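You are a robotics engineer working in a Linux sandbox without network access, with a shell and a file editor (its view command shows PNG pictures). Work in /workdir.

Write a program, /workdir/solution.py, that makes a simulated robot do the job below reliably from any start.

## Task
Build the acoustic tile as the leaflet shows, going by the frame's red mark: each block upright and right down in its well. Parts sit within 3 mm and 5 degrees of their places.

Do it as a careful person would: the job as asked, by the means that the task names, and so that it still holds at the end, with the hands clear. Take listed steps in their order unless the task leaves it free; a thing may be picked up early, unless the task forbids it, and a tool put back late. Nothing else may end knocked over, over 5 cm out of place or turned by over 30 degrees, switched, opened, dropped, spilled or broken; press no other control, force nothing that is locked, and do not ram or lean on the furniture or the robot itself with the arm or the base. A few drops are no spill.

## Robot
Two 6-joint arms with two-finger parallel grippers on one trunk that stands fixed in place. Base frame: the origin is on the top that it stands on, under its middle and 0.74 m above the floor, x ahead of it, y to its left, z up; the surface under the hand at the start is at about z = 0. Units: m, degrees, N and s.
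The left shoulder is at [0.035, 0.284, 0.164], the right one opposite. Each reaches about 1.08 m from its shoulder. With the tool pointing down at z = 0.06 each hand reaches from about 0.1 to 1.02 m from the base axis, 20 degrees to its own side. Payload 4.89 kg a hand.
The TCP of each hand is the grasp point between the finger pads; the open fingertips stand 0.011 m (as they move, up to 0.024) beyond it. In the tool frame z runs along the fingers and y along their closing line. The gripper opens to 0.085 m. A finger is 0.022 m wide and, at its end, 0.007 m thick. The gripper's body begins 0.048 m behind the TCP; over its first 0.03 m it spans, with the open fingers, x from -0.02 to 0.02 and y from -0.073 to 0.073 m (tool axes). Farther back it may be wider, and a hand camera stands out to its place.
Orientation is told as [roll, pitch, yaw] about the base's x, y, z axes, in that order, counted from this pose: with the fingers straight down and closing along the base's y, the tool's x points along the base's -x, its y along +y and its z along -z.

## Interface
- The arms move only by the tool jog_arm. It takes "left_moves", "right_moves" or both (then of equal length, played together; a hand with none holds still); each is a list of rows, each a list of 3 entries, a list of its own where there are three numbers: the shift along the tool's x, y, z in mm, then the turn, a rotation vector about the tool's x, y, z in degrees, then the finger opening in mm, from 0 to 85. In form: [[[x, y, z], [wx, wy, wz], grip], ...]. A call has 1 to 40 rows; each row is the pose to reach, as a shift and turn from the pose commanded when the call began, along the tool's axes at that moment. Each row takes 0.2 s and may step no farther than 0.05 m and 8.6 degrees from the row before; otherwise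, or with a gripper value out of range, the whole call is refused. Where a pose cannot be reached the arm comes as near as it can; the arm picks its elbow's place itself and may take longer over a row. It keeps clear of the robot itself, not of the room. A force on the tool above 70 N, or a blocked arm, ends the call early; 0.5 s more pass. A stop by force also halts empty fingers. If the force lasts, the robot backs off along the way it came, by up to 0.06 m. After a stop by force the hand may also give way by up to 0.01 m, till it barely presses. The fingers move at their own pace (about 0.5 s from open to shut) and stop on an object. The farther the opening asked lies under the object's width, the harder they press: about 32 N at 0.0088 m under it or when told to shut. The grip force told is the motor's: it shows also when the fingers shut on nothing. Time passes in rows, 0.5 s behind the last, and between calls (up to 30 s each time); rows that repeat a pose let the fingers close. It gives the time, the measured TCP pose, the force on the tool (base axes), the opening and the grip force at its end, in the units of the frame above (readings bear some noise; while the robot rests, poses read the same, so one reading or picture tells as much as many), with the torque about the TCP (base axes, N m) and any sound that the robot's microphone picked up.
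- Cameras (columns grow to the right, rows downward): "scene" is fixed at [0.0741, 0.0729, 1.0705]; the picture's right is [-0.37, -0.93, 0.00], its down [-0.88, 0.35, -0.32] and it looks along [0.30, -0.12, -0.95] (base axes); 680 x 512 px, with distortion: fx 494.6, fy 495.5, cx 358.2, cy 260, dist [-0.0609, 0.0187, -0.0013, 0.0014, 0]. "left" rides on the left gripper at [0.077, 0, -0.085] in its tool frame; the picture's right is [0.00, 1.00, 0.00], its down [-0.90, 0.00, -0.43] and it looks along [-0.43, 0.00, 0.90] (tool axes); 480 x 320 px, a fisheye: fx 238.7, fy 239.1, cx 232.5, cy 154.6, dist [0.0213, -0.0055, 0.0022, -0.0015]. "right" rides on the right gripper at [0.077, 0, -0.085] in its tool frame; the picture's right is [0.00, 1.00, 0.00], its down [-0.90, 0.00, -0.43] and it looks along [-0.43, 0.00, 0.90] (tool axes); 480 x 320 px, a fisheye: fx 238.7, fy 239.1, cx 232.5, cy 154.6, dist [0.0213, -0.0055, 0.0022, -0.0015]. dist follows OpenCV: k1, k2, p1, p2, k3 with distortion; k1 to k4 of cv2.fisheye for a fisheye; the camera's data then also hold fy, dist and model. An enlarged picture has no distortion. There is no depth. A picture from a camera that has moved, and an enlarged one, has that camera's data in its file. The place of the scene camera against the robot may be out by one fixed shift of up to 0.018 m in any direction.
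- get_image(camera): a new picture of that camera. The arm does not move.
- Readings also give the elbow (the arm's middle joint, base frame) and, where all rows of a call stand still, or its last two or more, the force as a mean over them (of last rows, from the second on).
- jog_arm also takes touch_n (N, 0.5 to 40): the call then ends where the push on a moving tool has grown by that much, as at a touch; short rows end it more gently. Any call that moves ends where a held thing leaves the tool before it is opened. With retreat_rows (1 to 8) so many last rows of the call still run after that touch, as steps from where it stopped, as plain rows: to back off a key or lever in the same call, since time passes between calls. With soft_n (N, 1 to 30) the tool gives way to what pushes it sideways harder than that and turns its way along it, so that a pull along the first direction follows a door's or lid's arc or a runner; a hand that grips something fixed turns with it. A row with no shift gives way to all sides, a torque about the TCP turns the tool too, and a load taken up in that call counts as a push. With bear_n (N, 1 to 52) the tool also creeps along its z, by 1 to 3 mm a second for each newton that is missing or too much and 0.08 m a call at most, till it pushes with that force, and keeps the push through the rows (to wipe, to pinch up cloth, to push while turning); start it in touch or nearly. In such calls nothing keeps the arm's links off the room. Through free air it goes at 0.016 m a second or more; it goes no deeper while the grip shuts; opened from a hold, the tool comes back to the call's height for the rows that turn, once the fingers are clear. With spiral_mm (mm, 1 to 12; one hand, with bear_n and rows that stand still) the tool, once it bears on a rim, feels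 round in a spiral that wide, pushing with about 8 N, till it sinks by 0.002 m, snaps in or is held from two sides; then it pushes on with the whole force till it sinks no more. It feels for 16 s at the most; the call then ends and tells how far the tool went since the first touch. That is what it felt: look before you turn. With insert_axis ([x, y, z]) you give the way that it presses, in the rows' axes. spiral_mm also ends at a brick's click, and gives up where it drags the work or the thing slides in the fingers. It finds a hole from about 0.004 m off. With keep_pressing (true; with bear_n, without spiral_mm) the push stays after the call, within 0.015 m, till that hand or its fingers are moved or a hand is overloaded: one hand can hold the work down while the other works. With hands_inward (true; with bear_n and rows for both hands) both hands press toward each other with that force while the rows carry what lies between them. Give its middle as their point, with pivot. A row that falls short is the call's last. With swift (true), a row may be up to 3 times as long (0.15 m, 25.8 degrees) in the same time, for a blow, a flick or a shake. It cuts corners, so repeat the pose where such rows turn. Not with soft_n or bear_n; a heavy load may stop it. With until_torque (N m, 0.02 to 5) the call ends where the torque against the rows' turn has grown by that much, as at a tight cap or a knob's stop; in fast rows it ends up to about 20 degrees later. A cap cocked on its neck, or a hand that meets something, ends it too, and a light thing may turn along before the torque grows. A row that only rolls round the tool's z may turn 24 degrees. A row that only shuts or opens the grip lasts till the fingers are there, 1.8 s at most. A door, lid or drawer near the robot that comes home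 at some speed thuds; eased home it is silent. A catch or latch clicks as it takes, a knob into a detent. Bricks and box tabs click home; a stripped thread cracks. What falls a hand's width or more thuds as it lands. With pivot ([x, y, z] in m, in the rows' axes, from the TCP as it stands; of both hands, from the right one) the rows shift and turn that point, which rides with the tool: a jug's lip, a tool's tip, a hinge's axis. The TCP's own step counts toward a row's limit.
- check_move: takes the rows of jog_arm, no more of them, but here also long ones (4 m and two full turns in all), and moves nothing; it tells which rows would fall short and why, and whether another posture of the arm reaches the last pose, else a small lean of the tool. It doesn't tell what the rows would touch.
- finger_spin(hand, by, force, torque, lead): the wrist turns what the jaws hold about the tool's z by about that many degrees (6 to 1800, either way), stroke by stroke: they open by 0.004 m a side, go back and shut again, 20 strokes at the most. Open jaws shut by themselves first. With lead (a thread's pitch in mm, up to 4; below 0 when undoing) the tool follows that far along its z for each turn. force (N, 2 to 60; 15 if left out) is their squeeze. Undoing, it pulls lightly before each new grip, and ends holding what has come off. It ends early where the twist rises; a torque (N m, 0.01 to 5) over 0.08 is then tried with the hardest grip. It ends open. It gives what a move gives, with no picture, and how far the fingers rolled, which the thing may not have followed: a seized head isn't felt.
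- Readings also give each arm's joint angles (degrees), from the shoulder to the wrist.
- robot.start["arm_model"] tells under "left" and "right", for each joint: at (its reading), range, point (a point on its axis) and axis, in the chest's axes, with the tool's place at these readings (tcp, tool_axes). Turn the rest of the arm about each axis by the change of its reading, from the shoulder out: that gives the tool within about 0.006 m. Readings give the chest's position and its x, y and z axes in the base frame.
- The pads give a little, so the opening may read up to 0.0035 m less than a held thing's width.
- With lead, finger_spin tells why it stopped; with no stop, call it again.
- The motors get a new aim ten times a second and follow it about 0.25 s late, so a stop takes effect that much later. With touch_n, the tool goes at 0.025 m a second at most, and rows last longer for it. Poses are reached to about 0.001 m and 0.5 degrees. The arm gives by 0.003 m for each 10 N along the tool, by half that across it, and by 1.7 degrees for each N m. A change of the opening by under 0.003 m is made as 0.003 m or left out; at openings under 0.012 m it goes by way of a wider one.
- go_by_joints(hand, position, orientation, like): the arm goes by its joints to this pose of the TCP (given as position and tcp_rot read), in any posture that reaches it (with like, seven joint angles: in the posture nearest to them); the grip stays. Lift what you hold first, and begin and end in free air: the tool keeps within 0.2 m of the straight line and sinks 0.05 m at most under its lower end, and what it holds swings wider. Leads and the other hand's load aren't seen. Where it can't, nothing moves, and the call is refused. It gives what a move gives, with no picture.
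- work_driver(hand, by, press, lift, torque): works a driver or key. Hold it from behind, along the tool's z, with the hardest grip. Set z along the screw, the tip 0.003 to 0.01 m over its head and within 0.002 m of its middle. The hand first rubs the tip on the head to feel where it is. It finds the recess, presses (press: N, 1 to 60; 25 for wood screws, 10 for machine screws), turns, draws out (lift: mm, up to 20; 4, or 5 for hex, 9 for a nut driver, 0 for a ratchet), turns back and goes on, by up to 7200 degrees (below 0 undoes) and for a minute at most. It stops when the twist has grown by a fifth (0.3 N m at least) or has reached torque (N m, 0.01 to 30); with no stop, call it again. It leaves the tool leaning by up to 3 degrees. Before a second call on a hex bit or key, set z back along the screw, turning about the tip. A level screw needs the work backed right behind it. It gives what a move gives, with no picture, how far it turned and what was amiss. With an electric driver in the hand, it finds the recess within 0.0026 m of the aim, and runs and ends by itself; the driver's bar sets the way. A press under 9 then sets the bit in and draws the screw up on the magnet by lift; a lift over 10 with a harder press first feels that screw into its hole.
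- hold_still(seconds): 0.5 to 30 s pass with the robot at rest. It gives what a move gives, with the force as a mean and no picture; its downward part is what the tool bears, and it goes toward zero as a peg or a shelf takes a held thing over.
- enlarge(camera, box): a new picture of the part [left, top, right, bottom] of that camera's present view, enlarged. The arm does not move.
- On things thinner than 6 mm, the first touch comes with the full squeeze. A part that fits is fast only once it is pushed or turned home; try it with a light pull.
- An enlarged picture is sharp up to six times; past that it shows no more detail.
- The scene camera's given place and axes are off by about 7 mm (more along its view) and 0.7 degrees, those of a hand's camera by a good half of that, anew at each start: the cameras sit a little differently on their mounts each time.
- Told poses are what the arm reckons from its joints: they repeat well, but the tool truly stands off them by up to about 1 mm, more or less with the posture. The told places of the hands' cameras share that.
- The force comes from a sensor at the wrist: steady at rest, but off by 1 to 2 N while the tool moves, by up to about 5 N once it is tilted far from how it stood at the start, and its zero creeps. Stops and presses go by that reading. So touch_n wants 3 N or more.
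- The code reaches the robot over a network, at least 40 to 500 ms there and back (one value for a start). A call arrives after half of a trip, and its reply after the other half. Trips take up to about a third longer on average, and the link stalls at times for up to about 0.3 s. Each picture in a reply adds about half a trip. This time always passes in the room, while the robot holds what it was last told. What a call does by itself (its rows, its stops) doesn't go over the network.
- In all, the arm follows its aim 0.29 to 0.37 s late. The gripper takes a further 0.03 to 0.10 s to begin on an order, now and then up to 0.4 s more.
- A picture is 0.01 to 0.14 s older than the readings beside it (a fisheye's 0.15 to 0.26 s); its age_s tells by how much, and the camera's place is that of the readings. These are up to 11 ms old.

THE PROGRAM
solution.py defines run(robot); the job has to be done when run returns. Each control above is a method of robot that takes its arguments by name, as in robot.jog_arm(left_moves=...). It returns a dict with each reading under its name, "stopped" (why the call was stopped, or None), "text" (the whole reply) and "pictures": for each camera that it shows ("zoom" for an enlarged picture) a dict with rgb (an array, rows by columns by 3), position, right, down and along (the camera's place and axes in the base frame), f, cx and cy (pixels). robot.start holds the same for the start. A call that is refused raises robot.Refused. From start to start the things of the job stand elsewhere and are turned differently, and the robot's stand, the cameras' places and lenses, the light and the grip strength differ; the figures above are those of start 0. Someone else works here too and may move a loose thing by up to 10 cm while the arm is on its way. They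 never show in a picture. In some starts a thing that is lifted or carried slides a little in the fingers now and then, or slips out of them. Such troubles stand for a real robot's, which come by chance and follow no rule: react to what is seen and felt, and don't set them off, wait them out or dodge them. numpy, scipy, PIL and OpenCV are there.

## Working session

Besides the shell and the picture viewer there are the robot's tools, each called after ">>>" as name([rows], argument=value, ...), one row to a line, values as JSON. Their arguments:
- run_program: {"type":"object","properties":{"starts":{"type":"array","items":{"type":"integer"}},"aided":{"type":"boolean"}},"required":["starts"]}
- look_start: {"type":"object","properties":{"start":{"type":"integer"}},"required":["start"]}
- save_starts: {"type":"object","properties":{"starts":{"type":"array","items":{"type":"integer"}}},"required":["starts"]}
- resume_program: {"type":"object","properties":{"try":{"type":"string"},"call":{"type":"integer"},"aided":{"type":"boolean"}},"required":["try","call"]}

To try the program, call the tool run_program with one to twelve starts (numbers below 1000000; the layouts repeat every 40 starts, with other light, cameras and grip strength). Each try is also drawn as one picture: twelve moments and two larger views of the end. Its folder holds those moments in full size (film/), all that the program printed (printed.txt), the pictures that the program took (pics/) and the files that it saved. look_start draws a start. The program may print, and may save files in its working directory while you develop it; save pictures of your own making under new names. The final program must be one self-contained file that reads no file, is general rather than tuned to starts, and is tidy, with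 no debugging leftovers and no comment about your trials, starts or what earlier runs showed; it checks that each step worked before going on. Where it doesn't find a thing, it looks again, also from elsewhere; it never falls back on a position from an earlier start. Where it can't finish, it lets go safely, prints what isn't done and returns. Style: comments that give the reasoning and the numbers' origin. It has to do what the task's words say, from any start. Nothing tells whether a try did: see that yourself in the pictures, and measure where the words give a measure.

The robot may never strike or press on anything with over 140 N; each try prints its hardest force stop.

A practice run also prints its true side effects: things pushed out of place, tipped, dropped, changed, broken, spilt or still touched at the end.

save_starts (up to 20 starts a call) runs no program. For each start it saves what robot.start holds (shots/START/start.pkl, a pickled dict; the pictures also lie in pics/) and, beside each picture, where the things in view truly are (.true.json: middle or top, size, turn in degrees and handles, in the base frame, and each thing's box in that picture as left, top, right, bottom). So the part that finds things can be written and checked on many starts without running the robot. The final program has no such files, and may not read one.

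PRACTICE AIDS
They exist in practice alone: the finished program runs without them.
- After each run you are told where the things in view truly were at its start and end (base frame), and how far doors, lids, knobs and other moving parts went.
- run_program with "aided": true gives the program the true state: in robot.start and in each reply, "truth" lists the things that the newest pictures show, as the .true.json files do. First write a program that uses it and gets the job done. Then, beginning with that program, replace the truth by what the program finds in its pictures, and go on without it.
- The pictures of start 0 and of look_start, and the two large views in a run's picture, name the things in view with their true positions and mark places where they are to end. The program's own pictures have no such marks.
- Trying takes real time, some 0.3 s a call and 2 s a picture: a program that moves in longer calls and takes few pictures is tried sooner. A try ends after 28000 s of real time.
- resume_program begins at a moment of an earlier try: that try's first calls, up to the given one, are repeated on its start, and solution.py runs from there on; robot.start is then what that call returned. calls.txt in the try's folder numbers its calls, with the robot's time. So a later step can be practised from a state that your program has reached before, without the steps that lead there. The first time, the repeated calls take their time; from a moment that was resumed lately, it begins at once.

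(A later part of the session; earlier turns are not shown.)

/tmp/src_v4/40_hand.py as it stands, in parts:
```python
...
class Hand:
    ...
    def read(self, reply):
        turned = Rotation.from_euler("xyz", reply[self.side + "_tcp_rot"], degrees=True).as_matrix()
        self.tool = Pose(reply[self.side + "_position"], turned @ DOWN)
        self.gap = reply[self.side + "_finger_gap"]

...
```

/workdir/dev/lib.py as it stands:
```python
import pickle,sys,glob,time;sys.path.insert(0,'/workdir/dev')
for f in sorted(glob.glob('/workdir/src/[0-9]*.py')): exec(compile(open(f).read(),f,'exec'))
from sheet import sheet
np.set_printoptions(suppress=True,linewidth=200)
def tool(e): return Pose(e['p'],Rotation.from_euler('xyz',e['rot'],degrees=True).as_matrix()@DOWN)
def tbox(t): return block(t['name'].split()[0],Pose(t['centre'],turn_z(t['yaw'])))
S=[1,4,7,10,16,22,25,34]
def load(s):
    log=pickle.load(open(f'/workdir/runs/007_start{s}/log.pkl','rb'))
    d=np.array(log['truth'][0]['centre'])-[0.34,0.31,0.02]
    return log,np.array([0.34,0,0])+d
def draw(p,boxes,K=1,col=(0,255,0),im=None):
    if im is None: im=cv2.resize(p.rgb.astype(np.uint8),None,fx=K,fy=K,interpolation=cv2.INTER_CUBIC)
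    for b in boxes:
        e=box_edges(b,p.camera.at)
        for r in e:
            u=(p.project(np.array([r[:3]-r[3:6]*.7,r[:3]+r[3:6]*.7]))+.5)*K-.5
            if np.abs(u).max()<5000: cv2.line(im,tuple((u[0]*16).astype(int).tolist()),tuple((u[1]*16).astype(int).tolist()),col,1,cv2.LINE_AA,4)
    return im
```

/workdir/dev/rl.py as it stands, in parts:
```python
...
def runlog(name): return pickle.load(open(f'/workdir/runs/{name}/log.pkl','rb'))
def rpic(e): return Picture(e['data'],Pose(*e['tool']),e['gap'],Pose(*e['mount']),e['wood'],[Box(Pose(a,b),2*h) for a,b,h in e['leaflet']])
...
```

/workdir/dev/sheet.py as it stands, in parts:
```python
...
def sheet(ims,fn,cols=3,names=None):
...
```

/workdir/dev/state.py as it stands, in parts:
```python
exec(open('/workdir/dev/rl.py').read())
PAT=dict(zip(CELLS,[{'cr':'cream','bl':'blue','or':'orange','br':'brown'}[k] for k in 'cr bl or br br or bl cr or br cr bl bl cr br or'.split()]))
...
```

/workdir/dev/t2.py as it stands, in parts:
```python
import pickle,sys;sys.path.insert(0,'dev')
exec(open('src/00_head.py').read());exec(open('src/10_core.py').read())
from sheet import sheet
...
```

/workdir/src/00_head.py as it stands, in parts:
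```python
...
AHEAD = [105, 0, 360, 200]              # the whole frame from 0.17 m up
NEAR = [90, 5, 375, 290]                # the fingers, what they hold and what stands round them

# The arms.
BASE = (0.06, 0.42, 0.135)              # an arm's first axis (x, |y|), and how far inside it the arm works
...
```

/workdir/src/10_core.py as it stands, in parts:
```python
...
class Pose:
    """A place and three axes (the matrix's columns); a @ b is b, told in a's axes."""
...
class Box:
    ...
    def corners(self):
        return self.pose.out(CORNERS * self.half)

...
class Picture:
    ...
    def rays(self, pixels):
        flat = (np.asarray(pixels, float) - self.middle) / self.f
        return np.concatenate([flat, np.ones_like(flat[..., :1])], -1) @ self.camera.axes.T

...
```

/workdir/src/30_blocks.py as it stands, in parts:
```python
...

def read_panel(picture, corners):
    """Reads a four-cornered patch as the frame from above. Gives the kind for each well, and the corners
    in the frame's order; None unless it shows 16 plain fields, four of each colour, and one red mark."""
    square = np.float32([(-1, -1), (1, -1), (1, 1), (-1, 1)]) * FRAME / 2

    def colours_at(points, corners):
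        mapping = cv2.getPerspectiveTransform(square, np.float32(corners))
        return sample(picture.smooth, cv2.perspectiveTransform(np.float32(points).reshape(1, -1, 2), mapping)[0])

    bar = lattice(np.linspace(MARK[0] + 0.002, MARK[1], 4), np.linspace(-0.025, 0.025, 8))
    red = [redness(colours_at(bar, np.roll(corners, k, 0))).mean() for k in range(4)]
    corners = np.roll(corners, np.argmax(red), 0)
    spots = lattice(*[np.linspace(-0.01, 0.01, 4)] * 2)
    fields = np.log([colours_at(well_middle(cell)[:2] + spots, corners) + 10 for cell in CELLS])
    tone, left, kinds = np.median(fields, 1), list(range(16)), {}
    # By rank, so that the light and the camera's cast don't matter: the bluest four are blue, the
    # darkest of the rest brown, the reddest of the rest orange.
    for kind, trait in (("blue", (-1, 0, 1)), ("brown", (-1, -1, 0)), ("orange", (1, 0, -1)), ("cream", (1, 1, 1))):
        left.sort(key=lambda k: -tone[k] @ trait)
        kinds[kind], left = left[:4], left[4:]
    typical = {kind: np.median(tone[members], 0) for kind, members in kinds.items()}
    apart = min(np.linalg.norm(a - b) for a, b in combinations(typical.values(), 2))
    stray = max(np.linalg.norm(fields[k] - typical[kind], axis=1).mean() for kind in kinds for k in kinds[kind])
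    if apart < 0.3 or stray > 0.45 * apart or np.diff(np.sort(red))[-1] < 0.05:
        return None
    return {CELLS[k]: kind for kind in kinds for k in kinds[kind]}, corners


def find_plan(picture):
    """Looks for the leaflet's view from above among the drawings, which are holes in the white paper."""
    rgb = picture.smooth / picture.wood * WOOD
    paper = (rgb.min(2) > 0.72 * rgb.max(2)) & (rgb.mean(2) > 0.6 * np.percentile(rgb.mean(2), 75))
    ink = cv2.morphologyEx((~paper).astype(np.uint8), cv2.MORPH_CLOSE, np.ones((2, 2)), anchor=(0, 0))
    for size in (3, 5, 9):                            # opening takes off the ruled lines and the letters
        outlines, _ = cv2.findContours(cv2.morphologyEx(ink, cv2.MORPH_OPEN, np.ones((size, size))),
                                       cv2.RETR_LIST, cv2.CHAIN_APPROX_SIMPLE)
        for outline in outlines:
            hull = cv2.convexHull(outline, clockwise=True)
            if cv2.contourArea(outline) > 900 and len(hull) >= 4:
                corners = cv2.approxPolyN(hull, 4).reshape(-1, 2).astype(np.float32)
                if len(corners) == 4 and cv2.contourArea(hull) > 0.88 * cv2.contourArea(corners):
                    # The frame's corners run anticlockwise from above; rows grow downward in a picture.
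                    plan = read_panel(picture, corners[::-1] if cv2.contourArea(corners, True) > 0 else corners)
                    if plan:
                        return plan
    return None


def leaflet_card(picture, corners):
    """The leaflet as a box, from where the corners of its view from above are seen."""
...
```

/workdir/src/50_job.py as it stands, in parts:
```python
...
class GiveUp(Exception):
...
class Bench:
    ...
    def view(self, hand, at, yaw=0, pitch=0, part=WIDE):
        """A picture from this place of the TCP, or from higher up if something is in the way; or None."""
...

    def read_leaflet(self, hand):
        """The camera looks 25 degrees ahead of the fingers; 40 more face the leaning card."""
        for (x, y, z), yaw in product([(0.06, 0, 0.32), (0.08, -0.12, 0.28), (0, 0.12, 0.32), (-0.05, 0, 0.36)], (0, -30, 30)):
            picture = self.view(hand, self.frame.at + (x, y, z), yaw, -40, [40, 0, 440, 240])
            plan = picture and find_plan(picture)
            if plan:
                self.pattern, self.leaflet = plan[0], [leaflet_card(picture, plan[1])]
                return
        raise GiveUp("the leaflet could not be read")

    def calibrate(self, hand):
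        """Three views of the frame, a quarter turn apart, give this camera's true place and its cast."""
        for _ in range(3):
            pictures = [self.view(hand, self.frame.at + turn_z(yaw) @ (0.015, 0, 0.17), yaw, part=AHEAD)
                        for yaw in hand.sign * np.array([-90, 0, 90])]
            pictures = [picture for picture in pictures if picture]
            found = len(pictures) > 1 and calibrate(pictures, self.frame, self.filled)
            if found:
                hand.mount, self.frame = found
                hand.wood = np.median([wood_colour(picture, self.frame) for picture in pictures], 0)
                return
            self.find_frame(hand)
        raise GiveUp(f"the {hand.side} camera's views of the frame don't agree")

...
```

```bash
cd /workdir && cat dev/rl.py dev/debug.py dev/drops.py dev/odd.py; ls runs/014_start20 runs/014_start20/pics | head -40
```

```text
exec(open('/workdir/dev/lib.py').read())
def runlog(name): return pickle.load(open(f'/workdir/runs/{name}/log.pkl','rb'))
def rpic(e): return Picture(e['data'],Pose(*e['tool']),e['gap'],Pose(*e['mount']),e['wood'],[Box(Pose(a,b),2*h) for a,b,h in e['leaflet']])
def rloose(e): return [block(k,Pose(a,b)) for k,a,b in e['loose']]
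def rtruth(e): return [tbox(t) for t in e['truth'] or [] if 'block' in t['name']]
def show(name,ns,fn='/tmp/a.png',cols=3,mask=False):
    L=runlog(name);ims=[];names=[]
    for e in L:
        if e['n'] in ns:
            p=rpic(e);B=rloose(e)
            if e['frame']: B+=[seated(k,c).carried(Pose(*e['frame'])) for c,k in e['filled'].items()]
            if e['held']: B.append(block(e['held'][0],p.tool@Pose(*e['held'][1:])))
            im=(p.rgb*(0.5+0.5*p.unscreened[...,None]) if mask else p.rgb).astype(np.uint8)
            ims.append(draw(p,B,im=im));names.append(e['n'])
    sheet(ims,fn,cols,names)


# ================================================================ DEV ONLY
import pickle as _pk, time as _time, traceback as _tb
np.set_printoptions(suppress=True, linewidth=200)
_LOG, _ST = [], {"clock": 0, "truth": None, "n": 0}
def _mm(v): return np.round(np.asarray(v) * 1000, 1).tolist()
_F = open("dbg.txt", "w")
def _p(*a): print(f"[{_ST['clock']:6.1f} #{_ST['n']}]", *a, flush=True, file=_F)
def _b(b): return b and f"{b.kind}@{_mm(b.pose.at)} tilt{b.pose.tilt:.1f} yaw{heading(b.pose.axes[:,0]):.0f}"
def _true(b):
    T = [t for t in (_ST["truth"] or []) if t["name"].startswith(b.kind)]
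    if not T: return ""
    t = min(T, key=lambda t: np.linalg.norm(t["centre"] - b.pose.at))
    return f" ERR{_mm(b.pose.at - t['centre'])} truetilt {t.get('tilt')}"
class _Robot:
    def __init__(s, r): s._r = r; s.start = r.start; s.Refused = r.Refused
    def __getattr__(s, n):
        def f(**k):
            r = getattr(s._r, n)(**k); _ST["n"] += 1
            _ST["clock"] = r.get("clock", _ST["clock"]); _ST["last"] = r
            if _ST["clock"] > _ST.get("limit", 1000): raise RuntimeError("DEV ABORT")
            if r.get("truth") and r.get("pictures"): _ST["truth"] = r["truth"]
            if n == "check_move" and ("would fall short" in r["text"] or not _ST.get("ck")): _ST["ck"] = 1; _p("check:", r["text"][:170])
            if n == "jog_arm":
                side = "left" if "left_moves" in k else "right"
                if r["stopped"] and ("as much as was asked" not in r["stopped"] or not _ST.get("lowering")): _p("STOP", r["stopped"][:130], r[side + "_position"], r[side + "_contact_force"], r[side + "_finger_gap"])
                for key in r:
                    if "sound" in key or "heard" in key: _p("SOUND", key, r[key])
            return r
        return f
def _wrap(owner, name, after=None, before=None):
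    old = getattr(owner, name) if owner else globals()[name]
    def new(*a, **k):
        if before: before(*a, **k)
        t = _time.process_time(); out = old(*a, **k); _ST["dt"] = _time.process_time() - t
        if after: after(out, *a, **k)
        return out
    if owner: setattr(owner, name, new)
    else: globals()[name] = new
def _look(p, self, hand, part):
    _LOG.append(dict(n=_ST["n"], side=hand.side, data=_ST["last"]["pictures"]["zoom"], tool=(hand.tool.at, hand.tool.axes), gap=hand.gap,
        mount=(hand.mount.at, hand.mount.axes), wood=hand.wood, truth=_ST["last"].get("truth"), filled=dict(self.filled),
        frame=self.frame and (self.frame.at, self.frame.axes), loose=[(b.kind, b.pose.at.copy(), b.pose.axes) for b in self.loose],
        held=hand.held and (hand.held.kind, hand.held.pose.at.copy(), hand.held.pose.axes), leaflet=[(b.pose.at, b.pose.axes, b.half) for b in self.leaflet]))
_wrap(Bench, "look", _look)
_wrap(Hand, "follow", lambda ok, h, path, *a, **k: ok or _ST["last"]["stopped"] or _p("SHORT", _mm(h.tool.at - path[-1].at), _ST["last"]["text"][:200]))
_wrap(Bench, "calibrate", lambda o, s, h: _p("calibrated", h.side, _mm(h.mount.at), h.wood.round(), "frame", _mm(s.frame.at), round(heading(s.frame.axes[:, 0]), 1)))
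_wrap(Bench, "find_frame", lambda o, s, h: _p("find_frame", _mm(s.frame.at), round(heading(s.frame.axes[:, 0]), 1)))
_wrap(Bench, "survey", lambda o, s: _p("survey", len(s.loose), "missing", s.missing(), " ".join(s.pattern[c][:2] for c in CELLS), "clutter", len(s.fixtures) - 3))
_wrap(Bench, "search", lambda o, s: _p("SEARCHED, missing", s.missing()), lambda s: _p("SEARCH", s.missing(), s.last_seen))
def _disc_before(s, *a): _ST["known"] = (list(s.loose), dict(s.filled))
_wrap(Bench, "discover", lambda o, s, pics, spot: _p("  discover", len(pics), f"{_ST['dt']:.1f}s", [_b(b) + _true(b) for b in s.loose if b not in _ST["known"][0]], [c for c in s.filled if c not in _ST["known"][1]]), _disc_before)
def _rev(o, s, pics):
    gone = [_b(b) for b in _ST["known"][0] if b not in s.loose]
    if gone: _p("  GONE", gone)
_wrap(Bench, "review", _rev, _disc_before)
_wrap(Builder, "grip_for", lambda g, s, boxes, aside=False: boxes and _p("plan", "ASIDE" if aside else "", f"{_ST['dt']:.1f}s", g and f"{g.hand.side} {_b(g.box)} cost {g.cost:.1f} tilt {g.pose.tilt:.0f} yaw {g.hand.attitude(g.pose)[1]:.0f} open {g.opening*1000:.0f} held {_mm(g.held.pose.at)}"))
_wrap(Builder, "pick", lambda ok, s, g, aside: _p("  picked" if ok else "  PICK FAILED", g.hand.gap))
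def _held(b, p, box):
    _p("  held", b and f"moved {_mm((b.pose.at - box.pose.at) @ p.tool.axes)} turn {angle_between(b.pose.axes, box.pose.axes):.1f} merit {fit_block([p], b, [], (1e-4,1e-4,0,0,0,0), (0.0015,))[1]:.2f} in tool {_mm(p.tool.into(b.pose.at))}" + _true(b))
_wrap(None, "find_held", _held)
def _sf_before(s, p, others):
    pose, share, seen = fit([p], s.frame, frame_model(s.filled, others), (0.004, 0.004, 0.001, 0, 0, 1.5))
    _p("  frame", _mm(pose.at), round(heading(pose.axes[:, 0]), 1), f"share {share:.2f} seen {seen}")
_wrap(Builder, "see_frame", None, _sf_before)
_wrap(Builder, "lower", lambda *a: _ST.update(lowering=0), lambda *a: _ST.update(lowering=1))
_wrap(Builder, "lower", lambda short, s, h, goal: _p("  lowered", _mm(h.tool.at - goal.at), f"{angle_between(h.tool.axes, goal.axes):.1f}", _ST["last"][h.side + "_contact_force"], h.gap))
_wrap(Builder, "check_placed", lambda o, s, h, b, c: _p("  let go;", c, "" if c else _b(b), "filled", len(s.filled), "loose", len(s.loose), "MISSING" if s.missing() else "", s.missing() or ""))
_wrap(Builder, "still_held", lambda ok, s, h: ok or _p("  SLIPPED", _mm(s.last_seen)))
_wrap(Builder, "inspect", lambda o, s: _p("inspected", len(s.filled)))
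_run = run
def run(robot):
    t = _time.time()
    try: _run(_Robot(robot))
    except Exception: _tb.print_exc(file=__import__("sys").stdout)
    finally: _pk.dump(_LOG, open("log.pkl", "wb")); _p("real", round(_time.time() - t), "cpu", round(_time.process_time()))


# ================================================================ DEV ONLY: deliberate slips
_ST["limit"] = 1500
_rng = np.random.default_rng()
_plan = {"todo": set(), "n": 0}
def _pd_before(s, hand, aside):
    if not _plan["n"]: _plan["todo"] = {int(4 * k + _rng.integers(4)) for k in range(4)}
    _plan["n"] += 1
    if len(s.filled) in _plan["todo"]:
        _plan["todo"].discard(len(s.filled)); _plan["armed"] = True
_wrap(Builder, "put_down", None, _pd_before)
_follow = Hand.follow
def _slip(h, path, opening=None, **k):
    if not _plan.pop("armed", False): return _follow(h, path, opening, **k)
    path = path[:36]; cut = int(_rng.integers(0, len(path))); part = (path + path[-1:] * 3)[:cut + 3]
    rows = h.rows(part)
    for row in rows[h.side + "_moves"][cut:]: row[2] += 25.0
    h.read(h.robot.jog_arm(**rows)); h.set_fingers(h.opening); _p("FORCED SLIP at", _mm(part[cut].at), h.held.kind)
    return False
Hand.follow = _slip
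import sys,re,glob,os
for d in sorted(sum([glob.glob(f'/workdir/runs/{a}*') for a in sys.argv[1:]],[])):
    fn=d+'/dbg.txt' if os.path.exists(d+'/dbg.txt') else d+'/printed.txt'
    print('==',d.split('/')[-1]);prev=''
    for l in open(fn):
        l=l.rstrip();odd=any(k in l for k in ('GONE','SEARCH [','SLIP','FAILED','ASIDE','STOP','SHORT','None','Trace','Error','Not fin','SOUND','discover','would fall'))
        m=re.search(r'lowered \[(.*?), (.*?), (.*?)\]',l)
        if m and (abs(float(m[3]))>3 or max(abs(float(m[1])),abs(float(m[2])))>1.2): odd=True
        m=re.search(r'held moved \[(.*?)\] turn (\S+) merit (\S+).*ERR\[(.*?)\]',l)
        if m and (max(abs(float(v)) for v in m[1].split(','))>2.5 or float(m[2])>1.8 or float(m[3])<0.72 or max(abs(float(v)) for v in m[4].split(','))>2.5): odd=True
        m=re.search(r'share (\S+) seen (\d+)',l)
        if m and (float(m[1])<0.8 or int(m[2])<25): odd=True
        m=re.search(r'filled (\d+)',l)
        if m:
            if m[1]==prev: odd=True
            prev=m[1]
        if 'survey' in l and 'survey 16 missing [] cr bl or br br or bl cr or br cr bl bl cr br or clutter 1' not in l: odd=True
        if odd: print(l.replace('the force on the tool changed by as much as was asked; the commanded pose now lies on the row','touch')[:200])
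runs/014_start20:
calls.txt
dbg.txt
film
film.png
log.pkl
pics
printed.txt
solution.py

runs/014_start20/pics:
000_left.json
000_left.png
000_right.json
000_right.png
000_scene.json
000_scene.png
007_zoom.json
007_zoom.png
011_zoom.json
011_zoom.png
014_zoom.json
014_zoom.png
018_zoom.json
018_zoom.png
022_zoom.json
022_zoom.png
025_zoom.json
025_zoom.png
029_zoom.json
029_zoom.png
033_zoom.json
033_zoom.png
038_zoom.json
038_zoom.png
041_zoom.json
041_zoom.png
045_zoom.json
045_zoom.png
049_zoom.json
```

```bash
cd /workdir && cat dev/lib.py | head -40; cat > dev/t24.py <<'EOF'
exec(open('/workdir/dev/rl.py').read())
import sys,glob,os,inspect
src=open('/workdir/src/30_blocks.py').read()
i=src.index('def read_panel'); j=src.index('def find_plan')
body=src[i:j].replace("    if apart < 0.3","    REC.append((round(apart,2),round(stray/apart,2),round(float(np.diff(np.sort(red))[-1]),3),int(cv2.contourArea(corners)),corners.mean(0).round().tolist()))\n    if apart < 0.3")
exec(body)
for d in sorted(sum([glob.glob(f'/workdir/runs/{a}*') for a in sys.argv[1:]],[])):
    L=runlog(d.split('/')[-1])
    for e in L:
        if e['leaflet']: break
        if abs(e['tool'][1][2,2])>0.9: continue
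        REC=[];p=rpic(e);plan=find_plan(p)
        print(d.split('/')[-1],e['n'],p.rgb.shape,bool(plan),[r for r in REC if r[0]>0.25 and r[1]<0.9])
EOF
python3 dev/t24.py 012 013 014
```

```text
import pickle,sys,glob,time;sys.path.insert(0,'/workdir/dev')
for f in sorted(glob.glob('/workdir/src/[0-9]*.py')): exec(compile(open(f).read(),f,'exec'))
from sheet import sheet
np.set_printoptions(suppress=True,linewidth=200)
def tool(e): return Pose(e['p'],Rotation.from_euler('xyz',e['rot'],degrees=True).as_matrix()@DOWN)
def tbox(t): return block(t['name'].split()[0],Pose(t['centre'],turn_z(t['yaw'])))
S=[1,4,7,10,16,22,25,34]
def load(s):
    log=pickle.load(open(f'/workdir/runs/007_start{s}/log.pkl','rb'))
    d=np.array(log['truth'][0]['centre'])-[0.34,0.31,0.02]
    return log,np.array([0.34,0,0])+d
def draw(p,boxes,K=1,col=(0,255,0),im=None):
    if im is None: im=cv2.resize(p.rgb.astype(np.uint8),None,fx=K,fy=K,interpolation=cv2.INTER_CUBIC)
    for b in boxes:
        e=box_edges(b,p.camera.at)
        for r in e:
            u=(p.project(np.array([r[:3]-r[3:6]*.7,r[:3]+r[3:6]*.7]))+.5)*K-.5
            if np.abs(u).max()<5000: cv2.line(im,tuple((u[0]*16).astype(int).tolist()),tuple((u[1]*16).astype(int).tolist()),col,1,cv2.LINE_AA,4)
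    return im
012_start0 9 (480, 480, 3) True [(np.float32(0.82), np.float32(0.12), 0.087, 2756, [150.0, 214.0])]
012_start11 9 (480, 480, 3) True [(np.float32(0.85), np.float32(0.15), 0.076, 2652, [160.0, 219.0])]
012_start2 9 (480, 480, 3) True [(np.float32(0.76), np.float32(0.13), 0.059, 2600, [171.0, 218.0])]
012_start3 9 (480, 480, 3) True [(np.float32(0.8), np.float32(0.1), 0.052, 2550, [149.0, 222.0])]
012_start5 9 (480, 480, 3) True [(np.float32(0.8), np.float32(0.13), 0.05, 2626, [152.0, 220.0]), (np.float32(0.79), np.float32(0.14), 0.051, 2624, [152.0, 220.0])]
012_start6 9 (480, 480, 3) True [(np.float32(0.78), np.float32(0.12), 0.066, 2575, [148.0, 222.0])]
012_start8 9 (480, 480, 3) True [(np.float32(0.83), np.float32(0.13), 0.053, 2604, [129.0, 221.0])]
012_start9 9 (480, 480, 3) False [(np.float32(0.77), np.float32(0.17), 0.035, 2525, [166.0, 222.0]), (np.float32(0.77), np.float32(0.17), 0.035, 2525, [166.0, 222.0]), (np.float32(0.76), np.float32(0.23), 0.033, 2523, [166.0, 222.0])]
012_start9 12 (480, 480, 3) False [(np.float32(0.79), np.float32(0.14), 0.038, 1864, [214.0, 234.0]), (np.float32(0.79), np.float32(0.14), 0.038, 1864, [214.0, 234.0]), (np.float32(0.79), np.float32(0.14), 0.038, 1864, [214.0, 234.0])]
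012_start9 15 (480, 480, 3) True [(np.float32(0.77), np.float32(0.15), 0.101, 4587, [112.0, 189.0])]
013_start10 9 (480, 480, 3) True [(np.float32(0.76), np.float32(0.12), 0.06, 2550, [178.0, 222.0])]
013_start12 9 (480, 480, 3) True [(np.float32(0.77), np.float32(0.14), 0.074, 2652, [152.0, 220.0])]
013_start13 9 (480, 480, 3) True [(np.float32(0.82), np.float32(0.15), 0.052, 2888, [168.0, 218.0])]
013_start14 9 (480, 480, 3) False [(np.float32(0.81), np.float32(0.16), 0.043, 2549, [167.0, 221.0]), (np.float32(0.81), np.float32(0.16), 0.043, 2549, [167.0, 221.0]), (np.float32(0.81), np.float32(0.21), 0.043, 2524, [167.0, 220.0])]
013_start14 12 (480, 480, 3) False [(np.float32(0.78), np.float32(0.18), 0.026, 1949, [215.0, 234.0]), (np.float32(0.78), np.float32(0.26), 0.025, 1924, [215.0, 234.0]), (np.float32(0.79), np.float32(0.17), 0.026, 1929, [214.0, 234.0])]
013_start14 15 (480, 480, 3) True [(np.float32(0.83), np.float32(0.17), 0.074, 4827, [115.0, 184.0])]
013_start15 9 (480, 480, 3) True [(np.float32(0.78), np.float32(0.1), 0.076, 2729, [130.0, 216.0])]
013_start16 9 (480, 480, 3) True [(np.float32(0.83), np.float32(0.12), 0.058, 2625, [160.0, 222.0])]
013_start17 9 (480, 480, 3) True [(np.float32(0.8), np.float32(0.12), 0.052, 2425, [158.0, 225.0])]
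013_start22 9 (480, 480, 3) True [(np.float32(0.83), np.float32(0.1), 0.098, 2380, [165.0, 223.0])]
013_start25 9 (480, 480, 3) True [(np.float32(0.74), np.float32(0.18), 0.036, 2426, [188.0, 225.0]), (np.float32(0.75), np.float32(0.16), 0.049, 2401, [188.0, 225.0]), (np.float32(0.75), np.float32(0.15), 0.063, 2376, [188.0, 226.0])]
013_start34 9 (480, 480, 3) True [(np.float32(0.85), np.float32(0.16), 0.077, 2835, [151.0, 219.0])]
013_start4 9 (480, 480, 3) True [(np.float32(0.76), np.float32(0.17), 0.077, 2729, [152.0, 222.0])]
013_start7 9 (480, 480, 3) True [(np.float32(0.77), np.float32(0.11), 0.072, 2626, [137.0, 219.0])]
014_start17 9 (480, 480, 3) False [(np.float32(0.8), np.float32(0.12), 0.043, 2453, [159.0, 224.0]), (np.float32(0.8), np.float32(0.12), 0.043, 2453, [159.0, 224.0]), (np.float32(0.8), np.float32(0.12), 0.043, 2453, [159.0, 224.0])]
014_start17 12 (480, 480, 3) False [(np.float32(0.77), np.float32(0.12), 0.032, 1752, [210.0, 238.0]), (np.float32(0.77), np.float32(0.12), 0.032, 1752, [210.0, 238.0]), (np.float32(0.71), np.float32(0.26), 0.02, 1788, [210.0, 238.0])]
014_start17 15 (480, 480, 3) True [(np.float32(0.8), np.float32(0.15), 0.08, 5151, [96.0, 185.0])]
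014_start18 9 (480, 480, 3) True [(np.float32(0.75), np.float32(0.13), 0.041, 2450, [177.0, 227.0]), (np.float32(0.75), np.float32(0.13), 0.041, 2450, [177.0, 227.0]), (np.float32(0.75), np.float32(0.17), 0.054, 2400, [177.0, 227.0])]
014_start19 9 (480, 480, 3) True [(np.float32(0.84), np.float32(0.14), 0.062, 2328, [154.0, 226.0])]
014_start20 9 (480, 480, 3) False [(np.float32(0.83), np.float32(0.17), 0.045, 2576, [164.0, 222.0]), (np.float32(0.83), np.float32(0.17), 0.045, 2576, [164.0, 222.0]), (np.float32(0.82), np.float32(0.22), 0.045, 2575, [164.0, 222.0])]
014_start20 12 (480, 480, 3) False [(np.float32(0.84), np.float32(0.14), 0.029, 1916, [215.0, 235.0]), (np.float32(0.84), np.float32(0.14), 0.029, 1916, [215.0, 235.0]), (np.float32(0.83), np.float32(0.17), 0.028, 1905, [215.0, 235.0])]
014_start20 15 (480, 480, 3) True [(np.float32(0.84), np.float32(0.12), 0.108, 5021, [106.0, 185.0])]
014_start21 9 (480, 480, 3) True [(np.float32(0.81), np.float32(0.14), 0.067, 2652, [128.0, 219.0])]
014_start23 9 (480, 480, 3) True [(np.float32(0.82), np.float32(0.1), 0.066, 2652, [156.0, 220.0])]
014_start24 9 (480, 480, 3) True [(np.float32(0.8), np.float32(0.08), 0.072, 2550, [172.0, 221.0])]
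014_start26 9 (480, 480, 3) True [(np.float32(0.81), np.float32(0.11), 0.056, 2676, [166.0, 219.0])]
014_start27 9 (480, 480, 3) True [(np.float32(0.86), np.float32(0.11), 0.077, 2477, [170.0, 224.0])]
014_start34 9 (480, 480, 3) True [(np.float32(0.85), np.float32(0.22), 0.051, 2780, [151.0, 219.0])]
014_start4 9 (480, 480, 3) True [(np.float32(0.76), np.float32(0.12), 0.085, 2756, [152.0, 220.0])]
014_start7 9 (480, 480, 3) True [(np.float32(0.78), np.float32(0.1), 0.087, 2678, [136.0, 219.0])]
```

```bash
cd /workdir && cat > /tmp/t.py <<'EOF'
exec(open('/workdir/dev/rl.py').read())
ims=[]
for n in ['014_start20','013_start25','012_start8']:
    e=[e for e in runlog(n) if e['n']==9][0]; p=rpic(e); ims.append(p.rgb.astype(np.uint8))
    plan=find_plan(p)
    cam=Pose(*e['tool'])@Pose((0.077,0,-0.085),np.column_stack([(0,1,0),(-0.9,0,-0.43),(-0.43,0,0.9)]))
    px=np.array([[129,221],[188,225],[240,240],[0,240],[480,240],[240,0],[240,480]])
    r=p.rays(px)@cam.axes; th=np.arctan2(np.hypot(r[:,0],r[:,1]),r[:,2]); u=r[:,:2]/np.hypot(r[:,0],r[:,1])[:,None]*th[:,None]*239+(232,155)
    print(p.f,u.round().tolist())
sheet(ims,'/tmp/a.png',3)
EOF
python3 /tmp/t.py
```

```text
177.3 [[119.0, 72.0], [186.0, 71.0], [254.0, 89.0], [19.0, 107.0], [461.0, 110.0], [246.0, -89.0], [249.0, 350.0]]
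177.3 [[119.0, 72.0], [187.0, 72.0], [254.0, 89.0], [19.0, 107.0], [461.0, 110.0], [246.0, -89.0], [249.0, 350.0]]
177.3 [[120.0, 72.0], [187.0, 71.0], [254.0, 89.0], [19.0, 107.0], [461.0, 110.0], [246.0, -90.0], [250.0, 350.0]]
```

View /tmp/a.png

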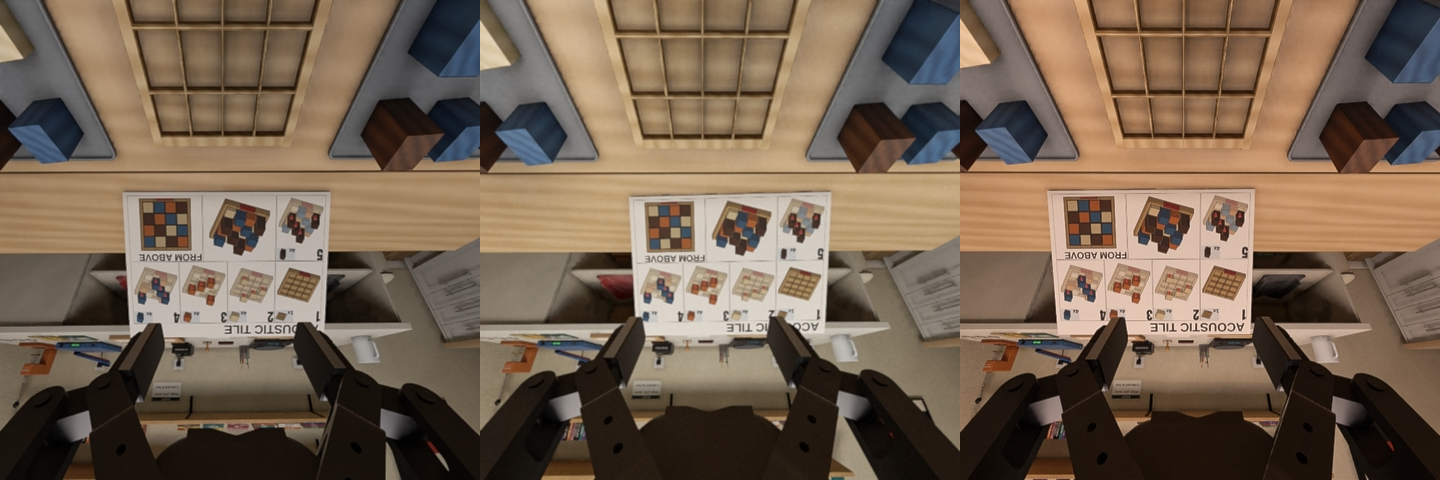

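```bash
cd /workdir && python3 - <<'EOF'
p='src/50_job.py'; s=open(p).read()
old=s[s.index('    def read_leaflet'):s.index('    def calibrate(self')]
new='''    def read_leaflet(self, hand):
        """The camera looks 25 degrees ahead of the fingers; 40 more face the leaning card."""
        places = [(0.06, 0, 0.32), (0.08, -0.12, 0.28), (0, 0.12, 0.32), (-0.05, 0, 0.36)]
        for place, yaw, part in product(places, (0, 30, -30), CARD):
            picture = self.view(hand, self.frame.at + place, yaw, -40, part)
            plan = picture and find_plan(picture)
            if plan:
                self.pattern, self.leaflet = plan[0], [leaflet_card(picture, plan[1])]
                return
        raise GiveUp("the leaflet could not be read")

'''
s=s.replace(old,new); open(p,'w').write(s)
p='src/00_head.py'; s=open(p).read()
s=s.replace('''NEAR = [90, 5, 375, 290]                # the fingers, what they hold and what stands round them
''','''NEAR = [90, 5, 375, 290]                # the fingers, what they hold and what stands round them
CARD = ([50, 0, 270, 160], [200, 0, 420, 160], [40, 0, 440, 240])   # the leaflet: halves first, as its mark is thin
''')
open(p,'w').write(s)
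EOF
dev/make.sh debug drops
```

```text
1479 solution.py
```

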